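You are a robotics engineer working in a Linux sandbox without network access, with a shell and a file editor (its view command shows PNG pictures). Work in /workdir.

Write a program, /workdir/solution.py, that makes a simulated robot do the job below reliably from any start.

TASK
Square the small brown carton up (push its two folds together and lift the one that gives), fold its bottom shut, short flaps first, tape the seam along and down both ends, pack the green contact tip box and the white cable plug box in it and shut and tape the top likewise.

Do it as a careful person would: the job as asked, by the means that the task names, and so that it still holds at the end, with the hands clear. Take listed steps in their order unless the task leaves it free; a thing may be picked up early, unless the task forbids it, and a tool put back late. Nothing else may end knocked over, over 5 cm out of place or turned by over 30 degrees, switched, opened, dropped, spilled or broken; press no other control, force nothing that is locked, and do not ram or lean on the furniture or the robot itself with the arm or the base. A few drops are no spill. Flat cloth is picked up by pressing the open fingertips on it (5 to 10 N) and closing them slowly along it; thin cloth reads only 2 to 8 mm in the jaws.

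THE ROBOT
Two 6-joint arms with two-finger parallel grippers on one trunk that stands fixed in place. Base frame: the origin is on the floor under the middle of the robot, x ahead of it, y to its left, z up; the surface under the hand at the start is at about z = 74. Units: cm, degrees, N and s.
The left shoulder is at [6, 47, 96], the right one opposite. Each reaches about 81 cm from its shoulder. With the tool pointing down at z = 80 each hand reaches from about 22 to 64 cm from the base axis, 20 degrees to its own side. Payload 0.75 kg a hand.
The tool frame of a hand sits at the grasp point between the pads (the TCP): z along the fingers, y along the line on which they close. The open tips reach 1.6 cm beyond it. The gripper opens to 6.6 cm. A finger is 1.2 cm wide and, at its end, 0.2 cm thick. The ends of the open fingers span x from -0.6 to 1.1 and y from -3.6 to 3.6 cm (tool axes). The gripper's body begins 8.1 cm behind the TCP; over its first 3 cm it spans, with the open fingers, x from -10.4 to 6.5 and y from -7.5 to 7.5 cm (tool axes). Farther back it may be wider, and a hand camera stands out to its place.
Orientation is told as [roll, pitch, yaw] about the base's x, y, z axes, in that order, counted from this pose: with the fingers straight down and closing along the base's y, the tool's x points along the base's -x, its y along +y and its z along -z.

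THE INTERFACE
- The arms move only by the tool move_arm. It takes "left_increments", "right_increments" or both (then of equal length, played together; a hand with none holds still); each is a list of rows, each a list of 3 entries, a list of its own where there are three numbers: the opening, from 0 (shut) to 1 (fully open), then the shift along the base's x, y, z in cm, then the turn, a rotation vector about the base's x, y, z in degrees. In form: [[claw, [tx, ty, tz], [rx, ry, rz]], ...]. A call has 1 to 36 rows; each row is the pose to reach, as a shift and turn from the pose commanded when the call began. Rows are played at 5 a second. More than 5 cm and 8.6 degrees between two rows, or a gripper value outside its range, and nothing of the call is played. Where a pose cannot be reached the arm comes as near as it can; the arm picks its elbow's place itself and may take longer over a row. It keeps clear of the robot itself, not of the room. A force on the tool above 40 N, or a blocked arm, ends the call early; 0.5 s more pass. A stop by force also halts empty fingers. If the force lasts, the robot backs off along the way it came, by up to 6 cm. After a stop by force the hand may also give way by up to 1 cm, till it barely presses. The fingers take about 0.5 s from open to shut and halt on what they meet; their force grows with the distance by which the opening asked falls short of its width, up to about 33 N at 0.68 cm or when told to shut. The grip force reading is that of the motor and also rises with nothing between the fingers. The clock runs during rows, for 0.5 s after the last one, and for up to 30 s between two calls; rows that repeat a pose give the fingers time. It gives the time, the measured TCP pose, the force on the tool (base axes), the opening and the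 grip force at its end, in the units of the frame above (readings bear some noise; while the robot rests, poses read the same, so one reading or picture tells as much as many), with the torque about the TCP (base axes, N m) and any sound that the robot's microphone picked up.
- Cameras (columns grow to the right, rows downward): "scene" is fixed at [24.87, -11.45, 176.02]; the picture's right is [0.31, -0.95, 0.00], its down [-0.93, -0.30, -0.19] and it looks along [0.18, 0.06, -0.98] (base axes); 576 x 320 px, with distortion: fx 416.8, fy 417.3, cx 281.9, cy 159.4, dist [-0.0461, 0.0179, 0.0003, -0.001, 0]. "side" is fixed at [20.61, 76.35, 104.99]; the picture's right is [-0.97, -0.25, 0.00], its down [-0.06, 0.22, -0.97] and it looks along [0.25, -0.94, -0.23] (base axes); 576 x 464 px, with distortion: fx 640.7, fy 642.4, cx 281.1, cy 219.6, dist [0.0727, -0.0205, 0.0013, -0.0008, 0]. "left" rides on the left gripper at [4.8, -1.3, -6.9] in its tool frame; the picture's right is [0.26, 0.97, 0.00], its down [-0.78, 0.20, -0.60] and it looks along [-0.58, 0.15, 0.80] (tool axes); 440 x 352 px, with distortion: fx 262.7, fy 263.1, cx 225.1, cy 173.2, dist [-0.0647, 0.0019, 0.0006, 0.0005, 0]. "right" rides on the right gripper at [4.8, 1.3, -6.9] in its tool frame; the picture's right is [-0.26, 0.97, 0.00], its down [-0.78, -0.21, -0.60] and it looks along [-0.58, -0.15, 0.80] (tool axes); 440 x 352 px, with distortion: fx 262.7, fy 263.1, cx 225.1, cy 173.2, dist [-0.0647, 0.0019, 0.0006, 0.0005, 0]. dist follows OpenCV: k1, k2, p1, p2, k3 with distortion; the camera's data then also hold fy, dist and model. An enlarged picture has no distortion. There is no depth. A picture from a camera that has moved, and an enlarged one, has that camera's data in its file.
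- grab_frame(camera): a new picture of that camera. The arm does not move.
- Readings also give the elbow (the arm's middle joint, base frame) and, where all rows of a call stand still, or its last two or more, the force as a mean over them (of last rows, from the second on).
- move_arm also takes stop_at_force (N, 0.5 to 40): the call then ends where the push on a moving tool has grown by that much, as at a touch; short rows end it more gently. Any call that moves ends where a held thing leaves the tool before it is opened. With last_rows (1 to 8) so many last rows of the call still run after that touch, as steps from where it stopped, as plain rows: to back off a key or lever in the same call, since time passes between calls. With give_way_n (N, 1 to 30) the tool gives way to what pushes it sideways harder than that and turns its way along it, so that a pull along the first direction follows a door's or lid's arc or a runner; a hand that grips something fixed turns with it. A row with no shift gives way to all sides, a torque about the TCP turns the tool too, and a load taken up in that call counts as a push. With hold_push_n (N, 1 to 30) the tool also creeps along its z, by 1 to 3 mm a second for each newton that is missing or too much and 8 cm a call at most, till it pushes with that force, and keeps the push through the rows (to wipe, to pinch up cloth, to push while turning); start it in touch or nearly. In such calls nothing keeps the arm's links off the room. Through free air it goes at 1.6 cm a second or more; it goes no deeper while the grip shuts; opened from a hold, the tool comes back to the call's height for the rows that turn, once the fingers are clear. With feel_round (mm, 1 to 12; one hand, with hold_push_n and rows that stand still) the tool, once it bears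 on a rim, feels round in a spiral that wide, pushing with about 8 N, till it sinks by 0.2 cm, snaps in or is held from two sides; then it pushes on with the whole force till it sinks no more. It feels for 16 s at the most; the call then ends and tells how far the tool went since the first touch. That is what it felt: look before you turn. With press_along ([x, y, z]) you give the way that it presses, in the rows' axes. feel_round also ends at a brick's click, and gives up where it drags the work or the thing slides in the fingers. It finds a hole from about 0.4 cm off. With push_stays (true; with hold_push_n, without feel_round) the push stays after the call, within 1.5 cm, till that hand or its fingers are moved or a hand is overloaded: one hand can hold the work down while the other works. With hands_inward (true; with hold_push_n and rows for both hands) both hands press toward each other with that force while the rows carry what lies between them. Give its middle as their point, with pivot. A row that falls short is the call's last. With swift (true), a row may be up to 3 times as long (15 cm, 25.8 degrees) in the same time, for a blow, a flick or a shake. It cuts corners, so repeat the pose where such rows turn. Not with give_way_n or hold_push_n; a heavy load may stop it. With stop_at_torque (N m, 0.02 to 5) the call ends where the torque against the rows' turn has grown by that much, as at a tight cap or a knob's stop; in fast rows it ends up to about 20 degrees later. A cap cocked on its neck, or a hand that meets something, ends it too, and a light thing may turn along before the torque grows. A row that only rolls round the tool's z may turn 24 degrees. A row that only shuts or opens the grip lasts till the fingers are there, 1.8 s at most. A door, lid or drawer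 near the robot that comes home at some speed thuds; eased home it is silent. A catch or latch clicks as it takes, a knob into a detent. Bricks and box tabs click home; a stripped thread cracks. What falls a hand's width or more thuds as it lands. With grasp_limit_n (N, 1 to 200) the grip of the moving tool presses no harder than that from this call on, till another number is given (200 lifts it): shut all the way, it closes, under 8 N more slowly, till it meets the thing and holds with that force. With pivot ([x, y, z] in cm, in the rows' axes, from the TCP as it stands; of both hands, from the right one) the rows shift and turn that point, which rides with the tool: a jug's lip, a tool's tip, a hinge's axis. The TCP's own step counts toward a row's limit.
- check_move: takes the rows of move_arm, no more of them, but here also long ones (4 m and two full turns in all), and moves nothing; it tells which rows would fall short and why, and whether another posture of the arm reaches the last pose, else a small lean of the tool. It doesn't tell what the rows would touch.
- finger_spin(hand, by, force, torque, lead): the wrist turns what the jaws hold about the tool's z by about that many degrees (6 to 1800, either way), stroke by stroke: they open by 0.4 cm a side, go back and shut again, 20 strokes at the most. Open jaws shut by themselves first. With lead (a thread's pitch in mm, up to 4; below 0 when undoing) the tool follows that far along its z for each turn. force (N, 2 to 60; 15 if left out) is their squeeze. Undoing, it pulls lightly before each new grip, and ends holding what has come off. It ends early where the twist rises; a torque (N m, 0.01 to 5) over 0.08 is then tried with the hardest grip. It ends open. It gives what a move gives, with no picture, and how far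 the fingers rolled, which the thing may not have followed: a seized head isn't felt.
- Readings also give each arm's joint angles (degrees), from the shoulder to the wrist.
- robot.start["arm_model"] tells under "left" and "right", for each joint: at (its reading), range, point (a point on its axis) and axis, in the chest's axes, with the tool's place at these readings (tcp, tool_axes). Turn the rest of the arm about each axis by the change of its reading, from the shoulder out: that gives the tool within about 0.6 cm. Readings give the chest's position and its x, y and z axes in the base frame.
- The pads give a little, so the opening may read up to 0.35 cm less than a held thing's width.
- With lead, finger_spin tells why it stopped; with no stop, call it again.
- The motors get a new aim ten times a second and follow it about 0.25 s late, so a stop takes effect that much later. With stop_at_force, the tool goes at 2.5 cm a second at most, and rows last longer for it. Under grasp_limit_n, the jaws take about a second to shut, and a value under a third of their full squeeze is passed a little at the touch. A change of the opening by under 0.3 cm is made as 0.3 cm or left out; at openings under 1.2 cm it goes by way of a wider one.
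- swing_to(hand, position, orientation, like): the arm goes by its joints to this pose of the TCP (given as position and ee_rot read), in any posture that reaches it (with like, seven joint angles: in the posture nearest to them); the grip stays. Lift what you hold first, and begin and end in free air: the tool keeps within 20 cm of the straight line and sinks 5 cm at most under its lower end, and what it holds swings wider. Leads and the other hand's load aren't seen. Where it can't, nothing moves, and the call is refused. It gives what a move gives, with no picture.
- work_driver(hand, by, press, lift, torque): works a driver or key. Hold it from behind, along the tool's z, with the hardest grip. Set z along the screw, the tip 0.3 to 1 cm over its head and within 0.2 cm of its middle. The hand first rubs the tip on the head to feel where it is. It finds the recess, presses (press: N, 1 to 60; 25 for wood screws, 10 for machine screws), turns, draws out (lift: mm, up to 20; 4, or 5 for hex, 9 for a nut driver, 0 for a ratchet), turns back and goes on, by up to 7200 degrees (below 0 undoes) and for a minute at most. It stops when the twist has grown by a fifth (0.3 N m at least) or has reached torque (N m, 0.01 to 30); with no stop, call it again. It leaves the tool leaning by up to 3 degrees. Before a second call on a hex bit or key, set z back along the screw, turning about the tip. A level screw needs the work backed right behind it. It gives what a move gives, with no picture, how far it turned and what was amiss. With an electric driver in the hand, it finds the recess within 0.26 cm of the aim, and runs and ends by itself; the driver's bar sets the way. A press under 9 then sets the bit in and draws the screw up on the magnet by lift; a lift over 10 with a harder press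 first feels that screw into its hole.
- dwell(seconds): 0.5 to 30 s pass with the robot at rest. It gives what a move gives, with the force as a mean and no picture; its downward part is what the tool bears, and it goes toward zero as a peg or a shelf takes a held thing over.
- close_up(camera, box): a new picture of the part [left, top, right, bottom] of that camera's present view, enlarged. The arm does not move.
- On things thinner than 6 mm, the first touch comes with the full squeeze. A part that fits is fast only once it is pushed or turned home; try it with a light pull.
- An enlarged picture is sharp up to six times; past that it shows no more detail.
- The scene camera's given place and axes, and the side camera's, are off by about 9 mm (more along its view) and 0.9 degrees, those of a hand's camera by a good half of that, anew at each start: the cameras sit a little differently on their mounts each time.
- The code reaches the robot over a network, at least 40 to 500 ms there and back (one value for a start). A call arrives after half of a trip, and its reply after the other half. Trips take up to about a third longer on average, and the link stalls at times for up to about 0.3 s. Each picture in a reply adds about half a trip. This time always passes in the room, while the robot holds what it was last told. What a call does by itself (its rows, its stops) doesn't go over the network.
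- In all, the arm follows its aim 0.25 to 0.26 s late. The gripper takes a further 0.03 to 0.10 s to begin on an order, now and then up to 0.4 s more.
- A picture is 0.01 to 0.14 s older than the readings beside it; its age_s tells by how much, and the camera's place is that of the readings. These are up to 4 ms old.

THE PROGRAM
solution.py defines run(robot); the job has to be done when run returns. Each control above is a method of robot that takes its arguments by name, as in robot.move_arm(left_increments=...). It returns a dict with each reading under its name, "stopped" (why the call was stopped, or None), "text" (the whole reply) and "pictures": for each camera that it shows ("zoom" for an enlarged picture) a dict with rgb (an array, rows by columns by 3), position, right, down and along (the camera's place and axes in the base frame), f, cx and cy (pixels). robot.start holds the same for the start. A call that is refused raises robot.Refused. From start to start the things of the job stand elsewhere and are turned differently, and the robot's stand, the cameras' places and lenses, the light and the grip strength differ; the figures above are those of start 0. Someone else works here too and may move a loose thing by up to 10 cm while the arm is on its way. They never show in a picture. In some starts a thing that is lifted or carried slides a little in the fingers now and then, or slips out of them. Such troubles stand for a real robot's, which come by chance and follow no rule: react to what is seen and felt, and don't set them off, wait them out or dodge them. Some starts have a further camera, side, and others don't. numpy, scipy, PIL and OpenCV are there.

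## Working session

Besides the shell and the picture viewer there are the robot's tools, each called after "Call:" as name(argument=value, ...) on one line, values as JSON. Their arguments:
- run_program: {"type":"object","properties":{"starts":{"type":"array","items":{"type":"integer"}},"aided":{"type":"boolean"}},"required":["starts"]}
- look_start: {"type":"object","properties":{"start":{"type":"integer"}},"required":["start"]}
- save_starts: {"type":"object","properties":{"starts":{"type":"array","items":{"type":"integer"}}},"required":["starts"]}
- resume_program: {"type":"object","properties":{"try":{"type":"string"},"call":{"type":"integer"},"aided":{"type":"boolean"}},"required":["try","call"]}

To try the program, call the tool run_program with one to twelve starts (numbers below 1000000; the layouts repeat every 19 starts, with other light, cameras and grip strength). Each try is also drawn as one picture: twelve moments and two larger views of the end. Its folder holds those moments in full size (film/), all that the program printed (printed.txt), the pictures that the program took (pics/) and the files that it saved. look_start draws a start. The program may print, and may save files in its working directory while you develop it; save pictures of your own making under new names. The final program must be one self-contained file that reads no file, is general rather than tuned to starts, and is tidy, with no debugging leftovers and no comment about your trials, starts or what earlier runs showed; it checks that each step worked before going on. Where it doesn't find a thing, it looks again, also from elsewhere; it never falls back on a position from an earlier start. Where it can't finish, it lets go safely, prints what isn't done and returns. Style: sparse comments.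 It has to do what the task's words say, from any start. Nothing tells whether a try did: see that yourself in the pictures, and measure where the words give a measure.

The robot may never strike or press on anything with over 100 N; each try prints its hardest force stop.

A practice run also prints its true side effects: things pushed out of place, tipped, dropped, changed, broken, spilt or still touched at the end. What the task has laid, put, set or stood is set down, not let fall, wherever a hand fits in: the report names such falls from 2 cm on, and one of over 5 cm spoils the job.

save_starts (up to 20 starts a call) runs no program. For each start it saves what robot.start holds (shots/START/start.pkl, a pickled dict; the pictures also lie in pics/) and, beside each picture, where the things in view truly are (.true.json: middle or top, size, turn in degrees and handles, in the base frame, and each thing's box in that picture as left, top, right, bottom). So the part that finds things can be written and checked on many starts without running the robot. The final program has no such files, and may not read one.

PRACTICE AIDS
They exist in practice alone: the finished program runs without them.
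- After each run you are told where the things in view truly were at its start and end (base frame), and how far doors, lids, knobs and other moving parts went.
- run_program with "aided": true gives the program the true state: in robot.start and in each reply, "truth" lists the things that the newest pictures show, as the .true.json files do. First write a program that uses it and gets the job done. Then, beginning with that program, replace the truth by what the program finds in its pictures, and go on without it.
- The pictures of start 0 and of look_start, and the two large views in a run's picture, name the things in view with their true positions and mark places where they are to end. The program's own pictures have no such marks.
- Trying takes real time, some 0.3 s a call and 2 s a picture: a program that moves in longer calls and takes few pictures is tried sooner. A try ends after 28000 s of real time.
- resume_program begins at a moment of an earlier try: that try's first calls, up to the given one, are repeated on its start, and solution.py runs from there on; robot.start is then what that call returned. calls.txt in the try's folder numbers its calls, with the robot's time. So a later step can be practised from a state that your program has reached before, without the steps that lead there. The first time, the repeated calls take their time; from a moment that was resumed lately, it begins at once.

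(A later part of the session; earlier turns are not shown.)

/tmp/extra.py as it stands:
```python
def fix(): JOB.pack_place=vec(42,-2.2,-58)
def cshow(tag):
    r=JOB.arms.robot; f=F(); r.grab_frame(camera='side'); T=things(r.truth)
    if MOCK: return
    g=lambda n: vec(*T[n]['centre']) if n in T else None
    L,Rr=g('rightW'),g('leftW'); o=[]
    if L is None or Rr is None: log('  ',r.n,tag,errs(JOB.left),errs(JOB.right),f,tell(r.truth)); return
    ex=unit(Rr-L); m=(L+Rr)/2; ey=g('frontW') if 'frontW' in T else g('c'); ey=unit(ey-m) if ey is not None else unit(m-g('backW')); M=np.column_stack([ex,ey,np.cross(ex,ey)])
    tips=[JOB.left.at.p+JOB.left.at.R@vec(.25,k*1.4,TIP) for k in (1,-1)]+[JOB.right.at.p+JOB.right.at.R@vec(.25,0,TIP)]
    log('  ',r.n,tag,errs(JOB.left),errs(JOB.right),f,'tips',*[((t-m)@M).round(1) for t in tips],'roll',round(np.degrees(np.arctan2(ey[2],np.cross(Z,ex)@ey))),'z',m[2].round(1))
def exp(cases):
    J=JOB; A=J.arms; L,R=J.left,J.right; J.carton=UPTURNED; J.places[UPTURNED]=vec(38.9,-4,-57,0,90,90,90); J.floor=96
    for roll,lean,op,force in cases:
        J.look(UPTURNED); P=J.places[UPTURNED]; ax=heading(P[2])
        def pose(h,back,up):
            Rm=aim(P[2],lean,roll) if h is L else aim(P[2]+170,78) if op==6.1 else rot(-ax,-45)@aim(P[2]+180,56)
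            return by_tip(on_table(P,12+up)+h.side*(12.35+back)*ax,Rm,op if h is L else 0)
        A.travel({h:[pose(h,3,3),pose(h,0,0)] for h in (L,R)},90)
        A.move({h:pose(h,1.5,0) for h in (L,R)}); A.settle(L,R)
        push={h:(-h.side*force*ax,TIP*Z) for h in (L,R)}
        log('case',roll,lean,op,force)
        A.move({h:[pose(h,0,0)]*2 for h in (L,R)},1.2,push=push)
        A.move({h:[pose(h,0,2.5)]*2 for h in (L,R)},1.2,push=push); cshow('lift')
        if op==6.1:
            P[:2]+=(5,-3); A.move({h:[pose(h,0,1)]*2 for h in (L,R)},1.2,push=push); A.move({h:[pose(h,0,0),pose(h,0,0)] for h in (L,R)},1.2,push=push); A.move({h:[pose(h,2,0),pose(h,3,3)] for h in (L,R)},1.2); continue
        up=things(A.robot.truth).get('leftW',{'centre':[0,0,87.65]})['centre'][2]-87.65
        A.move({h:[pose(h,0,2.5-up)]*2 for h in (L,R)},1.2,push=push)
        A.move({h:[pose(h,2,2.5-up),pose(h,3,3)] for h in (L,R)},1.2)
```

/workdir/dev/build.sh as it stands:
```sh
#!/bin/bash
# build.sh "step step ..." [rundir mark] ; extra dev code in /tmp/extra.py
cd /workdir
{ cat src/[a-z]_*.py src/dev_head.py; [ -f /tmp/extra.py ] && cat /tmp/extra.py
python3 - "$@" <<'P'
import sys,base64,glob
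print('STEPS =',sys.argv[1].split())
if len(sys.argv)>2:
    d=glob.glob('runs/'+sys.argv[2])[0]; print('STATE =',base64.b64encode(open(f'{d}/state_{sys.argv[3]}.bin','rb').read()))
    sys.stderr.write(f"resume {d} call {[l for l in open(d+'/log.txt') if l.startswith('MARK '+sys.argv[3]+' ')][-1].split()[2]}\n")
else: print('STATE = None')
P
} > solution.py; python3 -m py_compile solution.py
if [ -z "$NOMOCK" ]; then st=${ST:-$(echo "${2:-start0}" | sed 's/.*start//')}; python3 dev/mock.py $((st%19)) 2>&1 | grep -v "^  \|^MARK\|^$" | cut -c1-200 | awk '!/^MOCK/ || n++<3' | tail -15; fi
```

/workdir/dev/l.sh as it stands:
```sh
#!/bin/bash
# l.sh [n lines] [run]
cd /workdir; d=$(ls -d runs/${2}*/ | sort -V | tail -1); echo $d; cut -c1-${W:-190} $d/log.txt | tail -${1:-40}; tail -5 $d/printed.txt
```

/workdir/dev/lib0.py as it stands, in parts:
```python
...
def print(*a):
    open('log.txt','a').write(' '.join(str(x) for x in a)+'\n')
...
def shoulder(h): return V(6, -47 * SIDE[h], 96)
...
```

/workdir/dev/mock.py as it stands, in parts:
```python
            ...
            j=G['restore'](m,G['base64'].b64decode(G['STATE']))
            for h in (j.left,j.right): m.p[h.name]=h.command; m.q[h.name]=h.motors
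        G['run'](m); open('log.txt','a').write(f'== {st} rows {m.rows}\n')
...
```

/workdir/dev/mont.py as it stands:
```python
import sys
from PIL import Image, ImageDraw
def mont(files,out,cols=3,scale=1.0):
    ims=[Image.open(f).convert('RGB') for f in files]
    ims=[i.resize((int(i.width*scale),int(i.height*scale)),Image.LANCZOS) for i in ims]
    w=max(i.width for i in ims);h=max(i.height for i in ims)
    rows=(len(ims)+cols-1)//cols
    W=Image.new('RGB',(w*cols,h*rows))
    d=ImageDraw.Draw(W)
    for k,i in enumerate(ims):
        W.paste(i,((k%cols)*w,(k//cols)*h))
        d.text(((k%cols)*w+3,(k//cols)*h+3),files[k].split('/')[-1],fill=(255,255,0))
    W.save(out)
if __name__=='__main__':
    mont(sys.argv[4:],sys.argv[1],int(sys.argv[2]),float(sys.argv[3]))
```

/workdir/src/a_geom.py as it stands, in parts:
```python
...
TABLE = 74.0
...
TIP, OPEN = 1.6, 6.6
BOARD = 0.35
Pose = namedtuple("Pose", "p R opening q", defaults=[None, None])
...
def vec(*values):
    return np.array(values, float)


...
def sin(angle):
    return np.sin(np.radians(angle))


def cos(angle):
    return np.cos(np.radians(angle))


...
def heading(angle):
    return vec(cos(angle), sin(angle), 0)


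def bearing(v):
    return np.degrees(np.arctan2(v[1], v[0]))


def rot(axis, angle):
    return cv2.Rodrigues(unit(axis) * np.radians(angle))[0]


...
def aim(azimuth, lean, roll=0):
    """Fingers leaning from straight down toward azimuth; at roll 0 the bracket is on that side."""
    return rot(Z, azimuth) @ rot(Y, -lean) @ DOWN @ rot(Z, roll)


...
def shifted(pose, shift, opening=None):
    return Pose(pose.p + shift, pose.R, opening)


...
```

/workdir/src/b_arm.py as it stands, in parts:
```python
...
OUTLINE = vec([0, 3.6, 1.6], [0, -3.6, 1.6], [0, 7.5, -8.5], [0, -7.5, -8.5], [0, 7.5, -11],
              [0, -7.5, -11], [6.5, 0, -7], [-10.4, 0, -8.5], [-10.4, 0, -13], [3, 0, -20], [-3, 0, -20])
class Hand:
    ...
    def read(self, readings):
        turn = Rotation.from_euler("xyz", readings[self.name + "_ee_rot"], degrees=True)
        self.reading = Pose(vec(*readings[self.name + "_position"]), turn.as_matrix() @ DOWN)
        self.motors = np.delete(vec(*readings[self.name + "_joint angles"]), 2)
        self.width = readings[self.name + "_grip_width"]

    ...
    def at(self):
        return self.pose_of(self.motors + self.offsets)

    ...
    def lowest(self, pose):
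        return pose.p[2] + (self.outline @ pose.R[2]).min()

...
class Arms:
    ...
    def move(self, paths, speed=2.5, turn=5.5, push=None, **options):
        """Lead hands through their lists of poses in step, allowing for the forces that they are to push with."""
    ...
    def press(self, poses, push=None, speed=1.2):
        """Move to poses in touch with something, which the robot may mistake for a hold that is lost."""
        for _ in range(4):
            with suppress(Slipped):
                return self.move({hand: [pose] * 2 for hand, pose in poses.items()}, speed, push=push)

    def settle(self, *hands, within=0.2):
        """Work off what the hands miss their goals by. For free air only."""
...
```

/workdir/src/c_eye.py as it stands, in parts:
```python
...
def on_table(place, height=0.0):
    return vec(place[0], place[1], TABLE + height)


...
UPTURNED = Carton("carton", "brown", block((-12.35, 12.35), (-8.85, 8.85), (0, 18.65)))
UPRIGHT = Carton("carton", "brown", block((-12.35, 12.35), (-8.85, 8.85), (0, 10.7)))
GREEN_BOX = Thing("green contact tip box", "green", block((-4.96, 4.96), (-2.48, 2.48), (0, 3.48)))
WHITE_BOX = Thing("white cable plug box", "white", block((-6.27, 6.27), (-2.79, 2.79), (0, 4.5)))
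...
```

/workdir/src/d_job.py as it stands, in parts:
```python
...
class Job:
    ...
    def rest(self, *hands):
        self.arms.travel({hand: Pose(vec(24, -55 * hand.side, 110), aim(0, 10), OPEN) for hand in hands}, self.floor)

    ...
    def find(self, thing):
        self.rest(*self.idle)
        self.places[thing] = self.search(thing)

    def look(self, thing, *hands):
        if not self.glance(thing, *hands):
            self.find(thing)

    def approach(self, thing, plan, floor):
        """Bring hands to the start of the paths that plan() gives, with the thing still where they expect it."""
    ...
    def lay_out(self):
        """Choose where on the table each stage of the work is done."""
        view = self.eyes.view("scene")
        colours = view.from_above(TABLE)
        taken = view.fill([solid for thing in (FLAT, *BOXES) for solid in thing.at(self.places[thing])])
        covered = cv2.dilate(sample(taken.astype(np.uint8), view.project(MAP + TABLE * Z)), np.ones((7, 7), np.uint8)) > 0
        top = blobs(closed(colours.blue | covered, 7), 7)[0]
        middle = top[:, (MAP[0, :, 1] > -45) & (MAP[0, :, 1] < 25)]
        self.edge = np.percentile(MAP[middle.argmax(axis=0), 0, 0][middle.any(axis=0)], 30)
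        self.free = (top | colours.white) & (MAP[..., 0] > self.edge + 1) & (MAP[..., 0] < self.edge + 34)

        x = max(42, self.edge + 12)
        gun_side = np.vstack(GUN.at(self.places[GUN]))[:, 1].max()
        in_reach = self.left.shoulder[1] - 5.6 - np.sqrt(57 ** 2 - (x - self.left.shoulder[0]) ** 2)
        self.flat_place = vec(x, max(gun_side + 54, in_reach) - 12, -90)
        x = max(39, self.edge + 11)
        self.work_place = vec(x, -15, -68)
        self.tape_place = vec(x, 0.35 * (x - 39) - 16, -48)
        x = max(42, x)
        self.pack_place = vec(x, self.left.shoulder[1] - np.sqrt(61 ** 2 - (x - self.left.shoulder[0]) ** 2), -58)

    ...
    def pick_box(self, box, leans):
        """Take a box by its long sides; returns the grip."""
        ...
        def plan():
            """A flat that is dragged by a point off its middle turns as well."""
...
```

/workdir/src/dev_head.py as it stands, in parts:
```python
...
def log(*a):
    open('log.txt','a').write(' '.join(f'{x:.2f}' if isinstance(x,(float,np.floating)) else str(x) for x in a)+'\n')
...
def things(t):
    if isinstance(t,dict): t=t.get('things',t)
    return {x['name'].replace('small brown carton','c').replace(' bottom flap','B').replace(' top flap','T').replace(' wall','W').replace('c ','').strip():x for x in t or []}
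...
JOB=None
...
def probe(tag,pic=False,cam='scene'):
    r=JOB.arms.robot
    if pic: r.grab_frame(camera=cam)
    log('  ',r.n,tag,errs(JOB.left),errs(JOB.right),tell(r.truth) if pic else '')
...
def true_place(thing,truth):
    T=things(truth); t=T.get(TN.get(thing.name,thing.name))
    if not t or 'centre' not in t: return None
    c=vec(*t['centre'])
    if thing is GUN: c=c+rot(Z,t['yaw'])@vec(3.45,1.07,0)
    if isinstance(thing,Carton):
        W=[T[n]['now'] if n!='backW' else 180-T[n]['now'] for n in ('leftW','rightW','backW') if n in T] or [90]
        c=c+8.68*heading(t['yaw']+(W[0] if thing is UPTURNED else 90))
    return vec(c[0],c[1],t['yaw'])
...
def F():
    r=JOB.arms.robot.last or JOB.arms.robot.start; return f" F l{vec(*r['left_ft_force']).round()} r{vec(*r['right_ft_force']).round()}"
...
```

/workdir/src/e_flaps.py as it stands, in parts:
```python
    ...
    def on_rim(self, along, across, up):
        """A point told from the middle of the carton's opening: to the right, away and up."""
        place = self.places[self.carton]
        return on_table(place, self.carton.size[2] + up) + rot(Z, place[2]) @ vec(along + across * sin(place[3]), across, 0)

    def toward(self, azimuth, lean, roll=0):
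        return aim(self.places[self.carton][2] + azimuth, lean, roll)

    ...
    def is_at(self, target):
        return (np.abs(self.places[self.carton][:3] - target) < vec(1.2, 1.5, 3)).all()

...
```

```bash
cd /workdir
cat > src/g_pack.py <<'E'

    # ------------------------------------------------------------ packing

    def at_end_wall(self, hand, place, height, roll=None, back=0.0):
        """Fingertips on the hand's own end wall: spread and square to it they hold, shut and aslant they are a pivot."""
        inward = -hand.side * heading(place[2])
        if roll is None:
            R = rot(inward, -45 * (hand is self.right)) @ aim(bearing(inward), 55)
        else:
            R = rot(inward, roll) @ aim(bearing(inward), 90 - 8 * cos(roll))
        contact = on_table(place, height) - (12.35 + back + 0.6 * abs(R[:, 0] @ inward)) * inward
        return Pose(contact - TIP * R[:, 2], R, 0 if roll is None else 6)

    def clamp(self, driver, way):
        """Take the carton between the hands along way(), a list of places, heights and rolls of the driving hand."""
        hands = (self.left, self.right)

        def poses(step, back=0.0, up=0.0):
            place, height, roll = step
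            return {hand: self.at_end_wall(hand, place, height + up, roll if hand is driver else None, back) for hand in hands}

        def paths():
            steps = [poses(way()[0], 4, 3), *map(poses, way()), poses(way()[-1], 3, 3)]
            return {hand: [step[hand] for step in steps] for hand in hands}

        self.approach(self.carton, paths, self.floor)
        self.arms.move(poses(way()[0], 1.8))
        self.arms.settle(*hands)
        self.places[self.carton][:2] -= 0.7 * driver.side * heading(self.places[self.carton][2])[:2]
        steps = way()
        self.arms.move({driver: poses(steps[0])[driver]}, 0.8)
        for part in [steps[:1] * 2] + [steps[i:i + 4] for i in range(1, len(steps), 4)]:
            push = {hand: (-13 * hand.side * heading(part[-1][0][2]), TIP * Z) for hand in hands}
            self.arms.move({hand: [poses(step)[hand] for step in part] for hand in hands}, 1.2, 5, push)
            cshow(f"clamp {part[-1][2]:.0f}")
        self.arms.move({hand: [poses(steps[-1], *away)[hand] for away in ((0.5, 0), (3, 0), (3, 3))] for hand in hands}, 1.0)
        self.places[self.carton][:3] = steps[-1][0]

    def turn_upright(self):
        def slide():
            start = self.places[UPTURNED][:3]
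            return [(start + (self.pack_place - start) * done, 12, 0) for done in np.linspace(0, 1, 9)]

        def roll():
            start = self.places[UPTURNED][:3]
            return [(start + (self.pack_place - start) * done,
                     np.interp(done, (0, 0.1, 0.2, 0.7, 0.95, 1), (11.15, 14, 16, 16, 10, 7.3)), 180 + WAY * 180 * done)
                    for done in np.linspace(0, 1, 21)]

        self.look(UPTURNED)
        if not self.is_at(self.pack_place):
            self.clamp(self.left, slide)
        self.clamp(self.right, roll)
        self.carton, self.floor = UPRIGHT, 96
        self.places[UPRIGHT] = vec(*self.pack_place, 0, 0, 0, 0)
        self.find(UPRIGHT)
E
cat > /tmp/f2.py <<'E'
exec(open('/workdir/dev/env.py').read())
J=Job.__new__(Job); J.left,J.right=HL,HR
for x in (39,44,49):
    start=vec(x,0.35*(x-39)-16,-48)
    for yaw in (-60,-68,-76,-84):
        end=vec(x,47-np.sqrt(61**2-(x-6)**2),yaw); o=[]
        for h,r in ((HL,0),(HR,None)):
            m,q=h.plan([J.at_end_wall(h,start,15,r,4)]+[J.at_end_wall(h,start+(end-start)*d,12,r) for d in np.linspace(0,1,5)]); o.append((round(m),q is not None and int(np.sign(q[4]))))
        D=np.linspace(0,1,21); H=np.interp(D,(0,0.1,0.2,0.7,0.95,1),(11.15,14,16,16,10,7.3))
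        m,q=HL.plan([J.at_end_wall(HL,end,h) for h in H]); o.append((round(m),q is not None and int(np.sign(q[4]))))
        for way in (1,-1):
            P=[J.at_end_wall(HR,end,14,180,4)]+[J.at_end_wall(HR,end,h,180+way*180*d) for h,d in zip(H,D)]
            m,q=HR.plan(P); o.append((way,round(m),q is not None and q.round().tolist()))
        print(end.round(),o)
E
python3 /tmp/f2.py
```

```text
[ 39.  -4. -60.] [(2, -1), (16, -1), (11, -1), (1, 1, [11.0, 56.0, 69.0, -108.0, -101.0, -128.0]), (-1, 7, [11.0, 56.0, 69.0, 72.0, 101.0, 52.0])]
[ 39.  -4. -68.] [(2, -1), (16, -1), (13, 1), (1, 8, [9.0, 48.0, 86.0, -105.0, -94.0, -135.0]), (-1, 14, [9.0, 48.0, 86.0, 75.0, 94.0, 45.0])]
[ 39.  -4. -76.] [(2, -1), (16, -1), (25, 1), (1, 14, [8.0, 41.0, 101.0, -100.0, -87.0, -142.0]), (-1, 19, [8.0, 41.0, 101.0, 80.0, 87.0, 38.0])]
[ 39.  -4. -84.] [(2, -1), (16, -1), (25, 1), (1, 18, [8.0, 36.0, 114.0, -92.0, -82.0, -150.0]), (-1, 18, [8.0, 36.0, 114.0, 88.0, 82.0, 30.0])]
[ 44.  -1. -60.] [(5, -1), (13, -1), (9, 1), (1, -6, [13.0, 70.0, 40.0, -103.0, -103.0, -112.0]), (-1, -6, [13.0, 70.0, 40.0, 77.0, 103.0, 68.0])]
[ 44.  -1. -68.] [(5, -1), (13, -1), (22, 1), (1, 5, [12.0, 57.0, 67.0, -102.0, -94.0, -125.0]), (-1, 5, [12.0, 57.0, 67.0, 78.0, 94.0, 55.0])]
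[ 44.  -1. -76.] [(5, -1), (13, -1), (25, 1), (1, 12, [11.0, 48.0, 85.0, -98.0, -86.0, -133.0]), (-1, 12, [11.0, 48.0, 85.0, 82.0, 86.0, 47.0])]
[ 44.  -1. -84.] [(5, -1), (13, -1), (25, 1), (1, 18, [12.0, 41.0, 100.0, -91.0, -80.0, -141.0]), (-1, 18, [12.0, 41.0, 100.0, 89.0, 80.0, 39.0])]
[ 49.   4. -60.] [(25, -1), (3, 1), (19, 1), (1, -40, False), (-1, -41, False)]
[ 49.   4. -68.] [(25, -1), (3, 1), (25, 1), (1, -3, False), (-1, -3, False)]
[ 49.   4. -76.] [(25, -1), (3, -1), (25, 1), (1, 3, [15.0, 58.0, 64.0, -96.0, -85.0, -122.0]), (-1, 3, [15.0, 58.0, 64.0, 84.0, 85.0, 58.0])]
[ 49.   4. -84.] [(25, -1), (3, -1), (25, 1), (1, 10, [16.0, 49.0, 83.0, -90.0, -78.0, -132.0]), (-1, 10, [16.0, 49.0, 83.0, 90.0, 78.0, 48.0])]
```

```bash
cd /workdir; python3 - <<'E'
p='/workdir/src/g_pack.py'; s=open(p).read()
s=s.replace("* done, 12, 0)","* done, 13.5, 0)").replace("180 + WAY * 180 * done","180 - sense * 180 * done").replace("        self.clamp(self.right, roll)","        sense = np.sign(self.right.q[4])\n        self.clamp(self.right, roll)")
open(p,'w').write(s)
p='/workdir/src/d_job.py'; s=open(p).read()
s=s.replace("""        x = max(42, x)
        self.pack_place = vec(x, self.left.shoulder[1] - np.sqrt(61 ** 2 - (x - self.left.shoulder[0]) ** 2), -58)""","""        self.pack_place = vec(x, self.left.shoulder[1] - np.sqrt(61 ** 2 - (x - self.left.shoulder[0]) ** 2), -80)""")
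open(p,'w').write(s)
p='/tmp/extra.py'; s=open(p).read()
s=s[:s.index('def exp(')].replace("vec(42,-2.2,-58)","vec(39,-4.3,-80)")
s=s.replace("tips=[JOB.left.at.p+JOB.left.at.R@vec(.25,k*1.4,TIP) for k in (1,-1)]+[JOB.right.at.p+JOB.right.at.R@vec(.25,0,TIP)]","tips=[h.at.p+h.at.R@vec(0,k*h.opening/2,TIP) for h in (JOB.left,JOB.right) for k in ((1,-1) if h.opening else (0,))]")
open(p,'w').write(s)
E
dev/build.sh "fix turn_upright" 070_start0 put_gun_back
```

```text
== 0 rows 457resume runs/070_start0 call 324
```

Call:
resume_program(try="070_start0", call=324, aided=true)

```text
start 0: the program ran to its end; ended at 634 s after 46 calls; force stops 0; side effects: none; picture: runs/080_start0/film.png
truly, at the start (base frame, cm): small brown carton middle [46.1, -7.1, 74.2], turned -90.0 degrees; green contact tip box middle [40.8, 17.8, 75.7], turned 77.0 degrees; small brown carton inside top [41.7, -7.1, 82.8], turned -90.0 degrees; white cable plug box middle [56.5, 21.0, 76.2], turned -20.0 degrees; small brown carton left bottom flap middle [37.1, -3.7, 74.9], turned to 0.0 degrees (shut 90.0, open 0.0); small brown carton left wall middle [46.1, -3.6, 74.9], turned to 2.0 degrees (shut 90.0, open 0.0); small brown carton front bottom flap middle [36.8, -7.2, 74.2], turned to 0.0 degrees (shut 90.0, open 0.0); small brown carton back bottom flap middle [36.9, -24.2, 75.2], turned to 0.0 degrees (shut 90.0, open 0.0); small brown carton left top flap middle [55.1, -3.5, 74.9], turned to 0.0 degrees (shut 90.0, open 0.0); folded orange t-shirt middle [51.0, 46.6, 76.9], turned -89.0 degrees; folded orange t-shirt middle [51.6, 45.8, 74.9], turned -91.0 degrees; small brown carton back wall middle [46.3, -24.1, 75.2], turned to 178.0 degrees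 (shut 90.0, open 0.0); small brown carton front top flap middle [55.5, -7.1, 74.2], turned to 0.0 degrees (shut 90.0, open 0.0)
truly, at the end (base frame, cm): small brown carton middle [30.6, -5.8, 79.2], turned 101.0 degrees; green contact tip box middle [35.4, 23.9, 75.7], turned 77.0 degrees; small brown carton inside top [39.1, -4.2, 74.8], turned 101.0 degrees; white cable plug box middle [53.0, 21.6, 76.2], turned -14.0 degrees; red tape gun middle [46.9, -54.6, 76.9], turned 9.0 degrees; folded orange t-shirt middle [51.0, 46.6, 76.9], turned -89.0 degrees
truly, parts that move: small brown carton left bottom flap turns from 90 (shut) to 0 (open) degrees: 0 at the start, 0 to 90 on the way, 89.9 at the end; small brown carton left wall turns from 90 (shut) to 0 (open) degrees: 2 at the start, 2 to 89.9 on the way, 89.9 at the end; small brown carton front bottom flap turns from 90 (shut) to 0 (open) degrees: 0 at the start, 0 to 90.3 on the way, 90.2 at the end; small brown carton back bottom flap turns from 90 (shut) to 0 (open) degrees: 0 at the start, 0 to 90.2 on the way, 90 at the end; small brown carton left top flap turns from 90 (shut) to 0 (open) degrees: 0 at the start, 0 to 0 on the way, 0 at the end; small brown carton back wall turns from 90 (shut) to 0 (open) degrees: 178 at the start, 90.1 to 178 on the way, 90.1 at the end; small brown carton front top flap turns from 90 (shut) to 0 (open) degrees: 0 at the start, -0.9 to 0.7 on the way, -0.9 at the end; small brown carton right wall turns from 90 (shut) to 0 (open) degrees: 89.9 at the start, 89.9 to 89.9 on the way, 89.9 at the end
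```

```bash
cd /workdir; W=250 dev/l.sh 34 | grep -v "MARK"
```

```text
runs/080_start0/
  see 325 carto 1 [ 38.8 -15.4 -48.9   0.3  90.   90.   90. ] [-0.1 -0.4  0.1]
  see 333 carto 3 [ 38.8 -15.5 -49.    0.3  90.   90.   90. ] [-0.  -0.4  0. ]
   339 clamp 0 l[ 0.2  -0.2  -0.12] r[-0.45 -0.05 -0.62]  F l[-12.  16.   1.] r[ 16. -11.  -3.] tips [-11.9   2.7  -0.2] [-12.   -3.3  -0.2] [12.6 -0.6 -0.7] roll 0 z 87.60
   341 clamp 0 l[-0.01 -0.22  0.14] r[-0.62  0.01 -0.64]  F l[-2.  5. -5.] r[ 10. -10.  -4.] tips [-11.9   2.8  -0.3] [-12.   -3.2  -0.4] [12.7 -0.7 -0.8] roll 0 z 87.80
   343 clamp 0 l[ 0.1  -0.35  0.3 ] r[-0.51  0.01 -0.38]  F l[-6. 11.  4.] r[ 7. -8. -4.] tips [-11.9   3.1  -0.3] [-12.   -2.9  -0.3] [12.7 -0.4 -0.5] roll 0 z 87.80
  see 348 carto 3 [ 38.9  -4.5 -80.4   0.3  90.   90.   90. ] [ 0.1 -0.4 -0.4]
   352 clamp 180 l[ 0.56 -0.02  0.34] r[ 0.1   0.2  -0.09]  F l[-7. 19.  2.] r[ -2. -14.   3.] tips [-12.1   0.6  -2.1] [12.8  3.  -2.6] [12.7 -3.  -2.5] roll 0 z 87.60
   354 clamp 216 l[ 0.2  -0.24  0.19] r[-0.07  0.03 -0.47]  F l[-3. 12. -4.] r[  2. -10.  -5.] tips [-12.1   0.1  -0.7] [12.6  2.9 -2.7] [12.6 -3.1 -2.6] roll -35 z 91.20
   356 clamp 252 l[ 0.26 -0.26  0.27] r[-0.08  0.03 -0.31]  F l[-4. 12. -2.] r[  4. -10.  -0.] tips [-12.1  -0.3  -1.2] [12.6  3.1 -2.8] [12.6 -2.9 -2.7] roll -72 z 90.50
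   358 clamp 288 l[ 0.3  -0.34  0.49] r[-0.13 -0.07 -0.72]  F l[-4. 14.  1.] r[  5. -10.  -6.] tips [-12.1  -1.   -2.8] [12.6  3.1 -2.7] [12.6 -2.9 -2.6] roll -107 z 88.60
   360 clamp 324 l[ 0.02 -0.33  0.26] r[-0.11  0.01 -0.33]  F l[-0. 10.  2.] r[ -4. -10.   3.] tips [-12.2  -0.6  -3.6] [12.5  3.2 -2.7] [12.6 -2.8 -2.6] roll -143 z 84.90
   362 clamp 360 l[ 0.18 -0.45  0.49] r[ 0.09 -0.06  0.35]  F l[-5. 16.  3.] r[ -4. -13.   7.] tips [-12.1   0.1  -2.6] [12.6  3.2 -2.5] [12.6 -2.8 -2.5] roll 180 z 79.20
  see 370 carto 2 [ 39.2  -4.6 -79.7  -0.1   0.4   0.7   0.1] [17.1  2.9 -0.7]
```

```bash
cd /workdir; sed -i 's/(W\[0\] if thing is UPTURNED else 90)/(W[0] if thing is UPTURNED else -90)/' src/dev_head.py
cat >> src/g_pack.py <<'E'

    def pack_box(self, box, tilt):
        """The gripper only just fits the opening, so it is tilted to set a box down at one side."""
        hand = self.left
        grip = self.pick_box(box, (20, 12, 26))
        lean = np.degrees(np.arccos(min(-grip.R[2, 2], 1)))
        hand.outline = np.vstack([OUTLINE, (box.at(self.places[box])[0] - grip.p) @ grip.R])
        self.arms.move({hand: shifted(grip, 8 * Z)})
        probe(f"lifted {hand.width}")

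        def path():
            R = rot(heading(self.places[UPRIGHT][2]), tilt) @ self.toward(0, lean)
            down = Pose(self.on_rim(0.5, 9.2 * sin(tilt), 0), R)
            down = shifted(down, (TABLE + 2 * BOARD - hand.lowest(down)) * Z)
            aside = np.sign(tilt) * heading(self.places[UPRIGHT][2] + 90)
            return {hand: [shifted(down, up * Z + off * aside) for up, off in ((20, 0), (10, 0.5), (6, 0.5), (4, -0.3), (1.5, -0.3), (0, 0))]}

        above, *entry, down = self.approach(UPRIGHT, path, self.floor)[hand]
        self.arms.move({hand: entry[0]})
        self.arms.settle(hand)
        probe("entry" + F(), True)
        self.arms.move({hand: entry[1:3]}, 1.2)
        probe("entry" + F(), True)
        self.arms.press({hand: down}, {hand: (-3 * Z, TIP * Z)}, 0.8)
        probe("down" + F(), True, 'left')
        hand.load, hand.outline = None, OUTLINE
        self.arms.grip(hand, OPEN)
        self.arms.move({hand: [*entry[::-1], above]}, 1.5)
        probe("out" + F(), True, 'left')
        log(things(self.arms.robot.truth).get(box.name))

    def pack(self):
        for box, tilt in ((GREEN_BOX, 22), (WHITE_BOX, -18)):
            self.pack_box(box, tilt)
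        self.rest(self.left)
        self.look(UPRIGHT)
E
dev/build.sh "pack" 080_start0 turn_upright
```

```text
FAILED cannot take hold of the green contact tip box
== 0 rows 172resume runs/080_start0 call 370
```

```bash
cd /workdir; python3 - <<'E'
p='dev/mock.py'; s=open(p).read()
s=s.replace("""            for h in (j.left,j.right): m.p""","""            for i,t in ((6,'GREEN_BOX'),(7,'WHITE_BOX')): m.world[i]=(G[t].at(j.places[G[t]])[0],m.world[i][1])
            for h in (j.left,j.right): m.p""")
open(p,'w').write(s)
E
dev/build.sh "pack" 080_start0 turn_upright
```

```text
{'name': 'green contact tip box', 'centre': [40.8, 17.8, 75.7], 'size': [10.0, 5.0, 3.5], 'yaw': 77.0, 'tilt': 0, 'foot_top_z': [74.0, 77.5], 'box': [173, 33, 271, 119]}
FAILED the left hand cannot reach [36. -6. 99.]
== 0 rows 139resume runs/080_start0 call 370
```

```bash
cd /workdir; python3 - <<'E'
p='src/g_pack.py'; s=open(p).read()
s=s.replace("""            return {hand: [shifted(down, up * Z + off * aside) for up, off in ((20, 0), (10, 0.5), (6, 0.5), (4, -0.3), (1.5, -0.3), (0, 0))]}
""","""            return {hand: [Pose(self.on_rim(-2.5, 0, 10.5 + box.size[2]), self.toward(0, lean + 5))] + [
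                shifted(down, up * Z + off * aside) for up, off in ((11, 0.5), (6, 0.5), (4, -0.3), (1.5, -0.3), (0, 0))]}
""")
open(p,'w').write(s)
p='src/d_job.py'; s=open(p).read()
s=s.replace("np.sqrt(61 ** 2","np.sqrt(60 ** 2")
open(p,'w').write(s)
E
dev/build.sh "pack" 080_start0 turn_upright
```

```text
{'name': 'green contact tip box', 'centre': [40.8, 17.8, 75.7], 'size': [10.0, 5.0, 3.5], 'yaw': 77.0, 'tilt': 0, 'foot_top_z': [74.0, 77.5], 'box': [173, 33, 271, 119]}
{'name': 'white cable plug box', 'centre': [56.5, 21.0, 76.2], 'size': [12.5, 5.5, 4.5], 'yaw': -20.0, 'tilt': 0, 'foot_top_z': [74.0, 78.5], 'box': [176, 142, 256, 229]}
== 0 rows 227resume runs/080_start0 call 370
```

Call:
resume_program(try="080_start0", call=370, aided=true)

```text
start 0: the program ran to its end; ended at 670 s after 25 calls; force stops 1, the hardest at 41 N; side effects: sp carton back top is still touched; sp carton right top is still touched; picture: runs/081_start0/film.png
truly, at the start (base frame, cm): small brown carton middle [46.1, -7.1, 74.2], turned -90.0 degrees; green contact tip box middle [40.8, 17.8, 75.7], turned 77.0 degrees; small brown carton inside top [41.7, -7.1, 82.8], turned -90.0 degrees; white cable plug box middle [56.5, 21.0, 76.2], turned -20.0 degrees; small brown carton left bottom flap middle [37.1, -3.7, 74.9], turned to 0.0 degrees (shut 90.0, open 0.0); small brown carton left wall middle [46.1, -3.6, 74.9], turned to 2.0 degrees (shut 90.0, open 0.0); small brown carton front bottom flap middle [36.8, -7.2, 74.2], turned to 0.0 degrees (shut 90.0, open 0.0); small brown carton back bottom flap middle [36.9, -24.2, 75.2], turned to 0.0 degrees (shut 90.0, open 0.0); small brown carton left top flap middle [55.1, -3.5, 74.9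], turned to 0.0 degrees (shut 90.0, open 0.0); folded orange t-shirt middle [51.0, 46.6, 76.9], turned -89.0 degrees; folded orange t-shirt middle [51.6, 45.8, 74.9], turned -91.0 degrees; small brown carton back wall middle [46.3, -24.1, 75.2], turned to 178.0 degrees (shut 90.0, open 0.0); small brown carton front top flap middle [55.5, -7.1, 74.2], turned to 0.0 degrees (shut 90.0, open 0.0)
truly, at the end (base frame, cm): small brown carton middle [44.3, -0.1, 88.5], turned 131.0 degrees; green contact tip box middle [52.0, 6.5, 77.5], turned 131.0 degrees; small brown carton inside top [47.6, 2.8, 79.7], turned 131.0 degrees; white cable plug box middle [53.0, 21.6, 76.2], turned -14.0 degrees; small brown carton back top flap middle [59.4, 13.1, 85.3], turned to -8.9 degrees (shut 90.0, open 0.0); small brown carton right top flap middle [45.7, 17.1, 90.6], turned to 1.8 degrees (shut 90.0, open 0.0); small brown carton back wall middle [54.8, 9.1, 78.2], turned to 90.1 degrees (shut 90.0, open 0.0); small brown carton right wall middle [41.6, 13.7, 83.3], turned to 89.9 degrees (shut 90.0, open 0.0); small brown carton right bottom flap middle [42.3, 8.6, 79.6], turned to 89.8 degrees (shut 90.0, open 0.0); small brown carton back bottom flap middle [49.9, 4.8, 76.7], turned to 90.0 degrees (shut 90.0, open 0.0); small brown carton front top flap middle [48.5, 3.5, 96.1], turned to -0.9 degrees (shut 90.0, open 0.0); small brown carton front bottom flap middle [44.7, 0.2, 81.9], turned to 90.1 degrees (shut 90.0, open 0.0); small brown carton left top flap middle [61.6, -1.2, 90.6], turned to 0.0 degrees (shut 90.0, open 0.0); small brown carton left bottom flap middle [52.6, -3.3, 79.6], turned to 89.8 degrees (shut 90.0, open 0.0); small brown carton left wall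 middle [57.6, -4.7, 83.3], turned to 89.9 degrees (shut 90.0, open 0.0); folded orange t-shirt middle [51.0, 46.6, 76.9], turned -89.0 degrees
truly, parts that move: small brown carton left bottom flap turns from 90 (shut) to 0 (open) degrees: 0 at the start, 0 to 90 on the way, 89.8 at the end; small brown carton left wall turns from 90 (shut) to 0 (open) degrees: 2 at the start, 2 to 89.9 on the way, 89.9 at the end; small brown carton front bottom flap turns from 90 (shut) to 0 (open) degrees: 0 at the start, 0 to 90.3 on the way, 90.1 at the end; small brown carton back bottom flap turns from 90 (shut) to 0 (open) degrees: 0 at the start, 0 to 90.2 on the way, 90 at the end; small brown carton left top flap turns from 90 (shut) to 0 (open) degrees: 0 at the start, 0 to 0 on the way, 0 at the end; small brown carton back wall turns from 90 (shut) to 0 (open) degrees: 178 at the start, 90.1 to 178 on the way, 90.1 at the end; small brown carton front top flap turns from 90 (shut) to 0 (open) degrees: 0 at the start, -0.9 to 0.7 on the way, -0.9 at the end; small brown carton right wall turns from 90 (shut) to 0 (open) degrees: 89.9 at the start, 89.9 to 89.9 on the way, 89.9 at the end
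```

```bash
cd /workdir; W=230 dev/l.sh 34 | grep -v "MARK"; d=$(ls -d runs/*/ | sort -V | tail -1); python3 dev/mont.py m1.png 3 0.8 $(ls $d/pics/*left.png | tail -6 | sed -n '1p;2p;5p;6p') $(ls $d/pics/*.png | tail -1)
```

```text
runs/081_start0/
  see 372 green 1 [  35.6   23.7 -102.9] [ 0.2 -0.2  0.1]
   378 lifted 4.96 l[ 0.12 -0.26  0.21] r[-0.31  0.14 -0.14] 
  see 381 carto 2 [ 39.2  -4.5 -79.7  -0.2   0.8   0.7   0.1] [ 0.1 -0.4 -0.7]
   384 entry F l[-5. 10. -2.] r[ 2. -0.  0.] l[ 0.12  0.09 -0.03] r[-0.35  0.12 -0.11] W89.9 backB:90 c:[30.6, -5.8, 79.2] y101.0 t90 frontB:90 leftB:90 rightB:90
   386 entry F l[ 1. -1. -1.] r[ 1. -1. -0.] l[ 0.09  0.15 -0.11] r[-0.38  0.14 -0.11] W89.9 backB:90 c:[30.6, -5.8, 79.2] y101.0 t90 frontB:90 leftB:90 rightB:90
   388 down F l[-8.  9. 10.] r[ 1. -2.  0.] l[ 0.08  0.21 -0.27] r[-0.4   0.15 -0.08] W89.9 backB:90 c:[30.7, -5.9, 79.2] y101.0 t90 frontB:90 leftB:90 rightB:90
   391 out F l[-1.  1. -4.] r[ 1. -1.  0.] l[ 0.25  0.07 -1.07] r[-0.42  0.16 -0.13] W89.9 backB:90 c:[30.7, -5.8, 79.2] y101.0 t90 frontB:90 leftB:90 rightB:90
{'name': 'green contact tip box', 'centre': [43.0, -3.6, 76.5], 'size': [10.0, 5.0, 3.5], 'yaw': 101.0, 'tilt': 0, 'foot_top_z': [74.7, 78.2]}
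  see 393 white 1 [ 53.   21.3 -14.7] [ 0.  -0.3 -0.7]
  >> 395 stopped in row 2 (left hand): the force on the tool passed its limit at 41 N (the readings are from after the stop); the commanded pose is now the measured one
FAILED the arm was stopped: stopped in row 2 (left hand): the force on the tool passed its limit at 41 N (the readings are from after the stop); the commanded pose is now the measured one
```

View /workdir/m1.png

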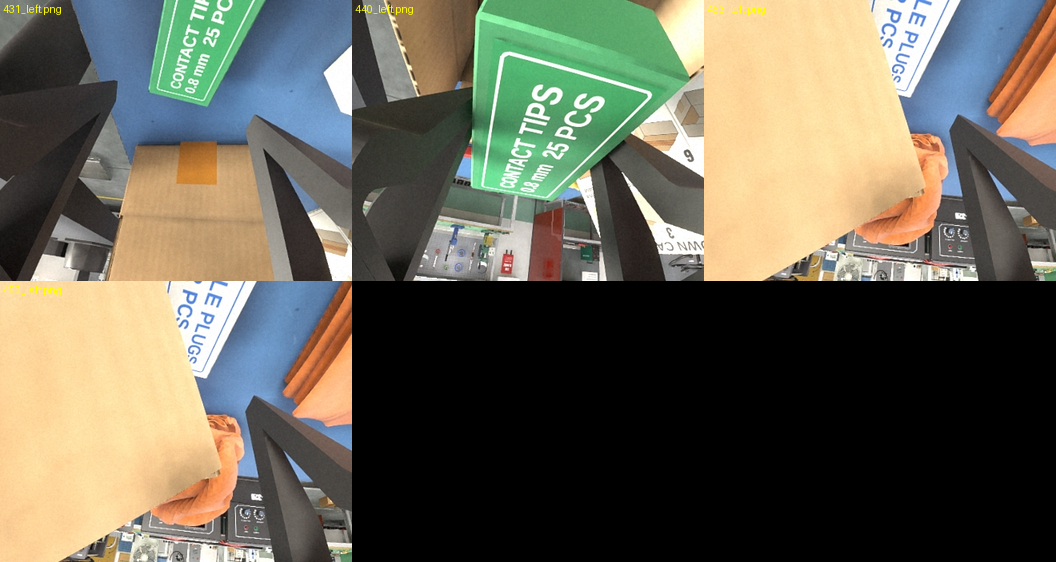

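```bash
cd /workdir; wc -l src/*; cat dev/build.sh; cat /tmp/extra.py; cat src/a_geom.py
```

```text
  105 src/a_geom.py
  250 src/b_arm.py
  343 src/c_eye.py
  364 src/d_job.py
  117 src/dev_head.py
  202 src/e_flaps.py
   74 src/f_tape.py
   94 src/g_pack.py
 1549 total
#!/bin/bash
# build.sh "step step ..." [rundir mark] ; extra dev code in /tmp/extra.py
cd /workdir
{ cat src/[a-z]_*.py src/dev_head.py; [ -f /tmp/extra.py ] && cat /tmp/extra.py
python3 - "$@" <<'P'
import sys,base64,glob
print('STEPS =',sys.argv[1].split())
if len(sys.argv)>2:
    d=glob.glob('runs/'+sys.argv[2])[0]; print('STATE =',base64.b64encode(open(f'{d}/state_{sys.argv[3]}.bin','rb').read()))
    sys.stderr.write(f"resume {d} call {[l for l in open(d+'/log.txt') if l.startswith('MARK '+sys.argv[3]+' ')][-1].split()[2]}\n")
else: print('STATE = None')
P
} > solution.py; python3 -m py_compile solution.py
if [ -z "$NOMOCK" ]; then st=${ST:-$(echo "${2:-start0}" | sed 's/.*start//')}; python3 dev/mock.py $((st%19)) 2>&1 | grep -v "^  \|^MARK\|^$" | cut -c1-200 | awk '!/^MOCK/ || n++<3' | tail -15; fi
def fix(): JOB.pack_place=vec(39,-4.3,-80)
def cshow(tag):
    r=JOB.arms.robot; f=F(); r.grab_frame(camera='side'); T=things(r.truth)
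    if MOCK: return
    g=lambda n: vec(*T[n]['centre']) if n in T else None
    L,Rr=g('rightW'),g('leftW'); o=[]
    if L is None or Rr is None: log('  ',r.n,tag,errs(JOB.left),errs(JOB.right),f,tell(r.truth)); return
    ex=unit(Rr-L); m=(L+Rr)/2; ey=g('frontW') if 'frontW' in T else g('c'); ey=unit(ey-m) if ey is not None else unit(m-g('backW')); M=np.column_stack([ex,ey,np.cross(ex,ey)])
    tips=[h.at.p+h.at.R@vec(0,k*h.opening/2,TIP) for h in (JOB.left,JOB.right) for k in ((1,-1) if h.opening else (0,))]
    log('  ',r.n,tag,errs(JOB.left),errs(JOB.right),f,'tips',*[((t-m)@M).round(1) for t in tips],'roll',round(np.degrees(np.arctan2(ey[2],np.cross(Z,ex)@ey))),'z',m[2].round(1))
"""Erect a flat carton, shut and tape its bottom, pack two boxes in it, shut and tape its top.

Units are cm, degrees and N, in the robot's base frame.
"""
from collections import namedtuple
from contextlib import suppress
from copy import copy
from functools import cached_property

import cv2
import numpy as np
from scipy.optimize import least_squares, minimize
from scipy.spatial.transform import Rotation

X, Y, Z = np.eye(3)
DOWN = np.diag([-1.0, 1.0, -1.0])
TABLE = 74.0
PLATFORM_FRONT, PLATFORM_TOP = 18.0, 83.3
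TIP, OPEN = 1.6, 6.6
BOARD = 0.35

Pose = namedtuple("Pose", "p R opening q", defaults=[None, None])


class Trouble(Exception):
    """A step did not work."""


class Slipped(Trouble):
    """What a hand held has left it."""


def vec(*values):
    return np.array(values, float)


def unit(v):
    return np.asarray(v, float) / np.linalg.norm(v)


def sin(angle):
    return np.sin(np.radians(angle))


def cos(angle):
    return np.cos(np.radians(angle))


def wrap(angle, period=360):
    return (angle + period / 2) % period - period / 2


def heading(angle):
    return vec(cos(angle), sin(angle), 0)


def bearing(v):
    return np.degrees(np.arctan2(v[1], v[0]))


def rot(axis, angle):
    return cv2.Rodrigues(unit(axis) * np.radians(angle))[0]


def from_rotvec(v):
    return cv2.Rodrigues(np.radians(np.asarray(v, float)))[0]


def to_rotvec(R):
    return np.degrees(Rotation.from_matrix(R).as_rotvec())


def aim(azimuth, lean, roll=0):
    """Fingers leaning from straight down toward azimuth; at roll 0 the bracket is on that side."""
    return rot(Z, azimuth) @ rot(Y, -lean) @ DOWN @ rot(Z, roll)


def by_tip(tip, R, opening=None):
    return Pose(tip - TIP * R[:, 2], R, opening)


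def by_corner(corner, R, opening=None):
    """Pose with the lower corner of the leaning fingertips at a point."""
    return Pose(corner - R @ vec(1.1, 0, TIP), R, opening)


def shifted(pose, shift, opening=None):
    return Pose(pose.p + shift, pose.R, opening)


def backed(pose, distance, opening=None):
    return shifted(pose, -distance * pose.R[:, 2], opening)


def steps_between(a, b, speed, turn):
    most = max(np.linalg.norm(b.p - a.p) / speed, np.linalg.norm(to_rotvec(b.R @ a.R.T)) / turn)
    return max(1, int(np.ceil(most - 1e-6)))


def between(a, b, steps):
    turn = to_rotvec(b.R @ a.R.T)
    return [Pose(a.p + (b.p - a.p) * t, from_rotvec(turn * t) @ a.R, b.opening)
            for t in np.arange(1, steps) / steps] + [b]
```

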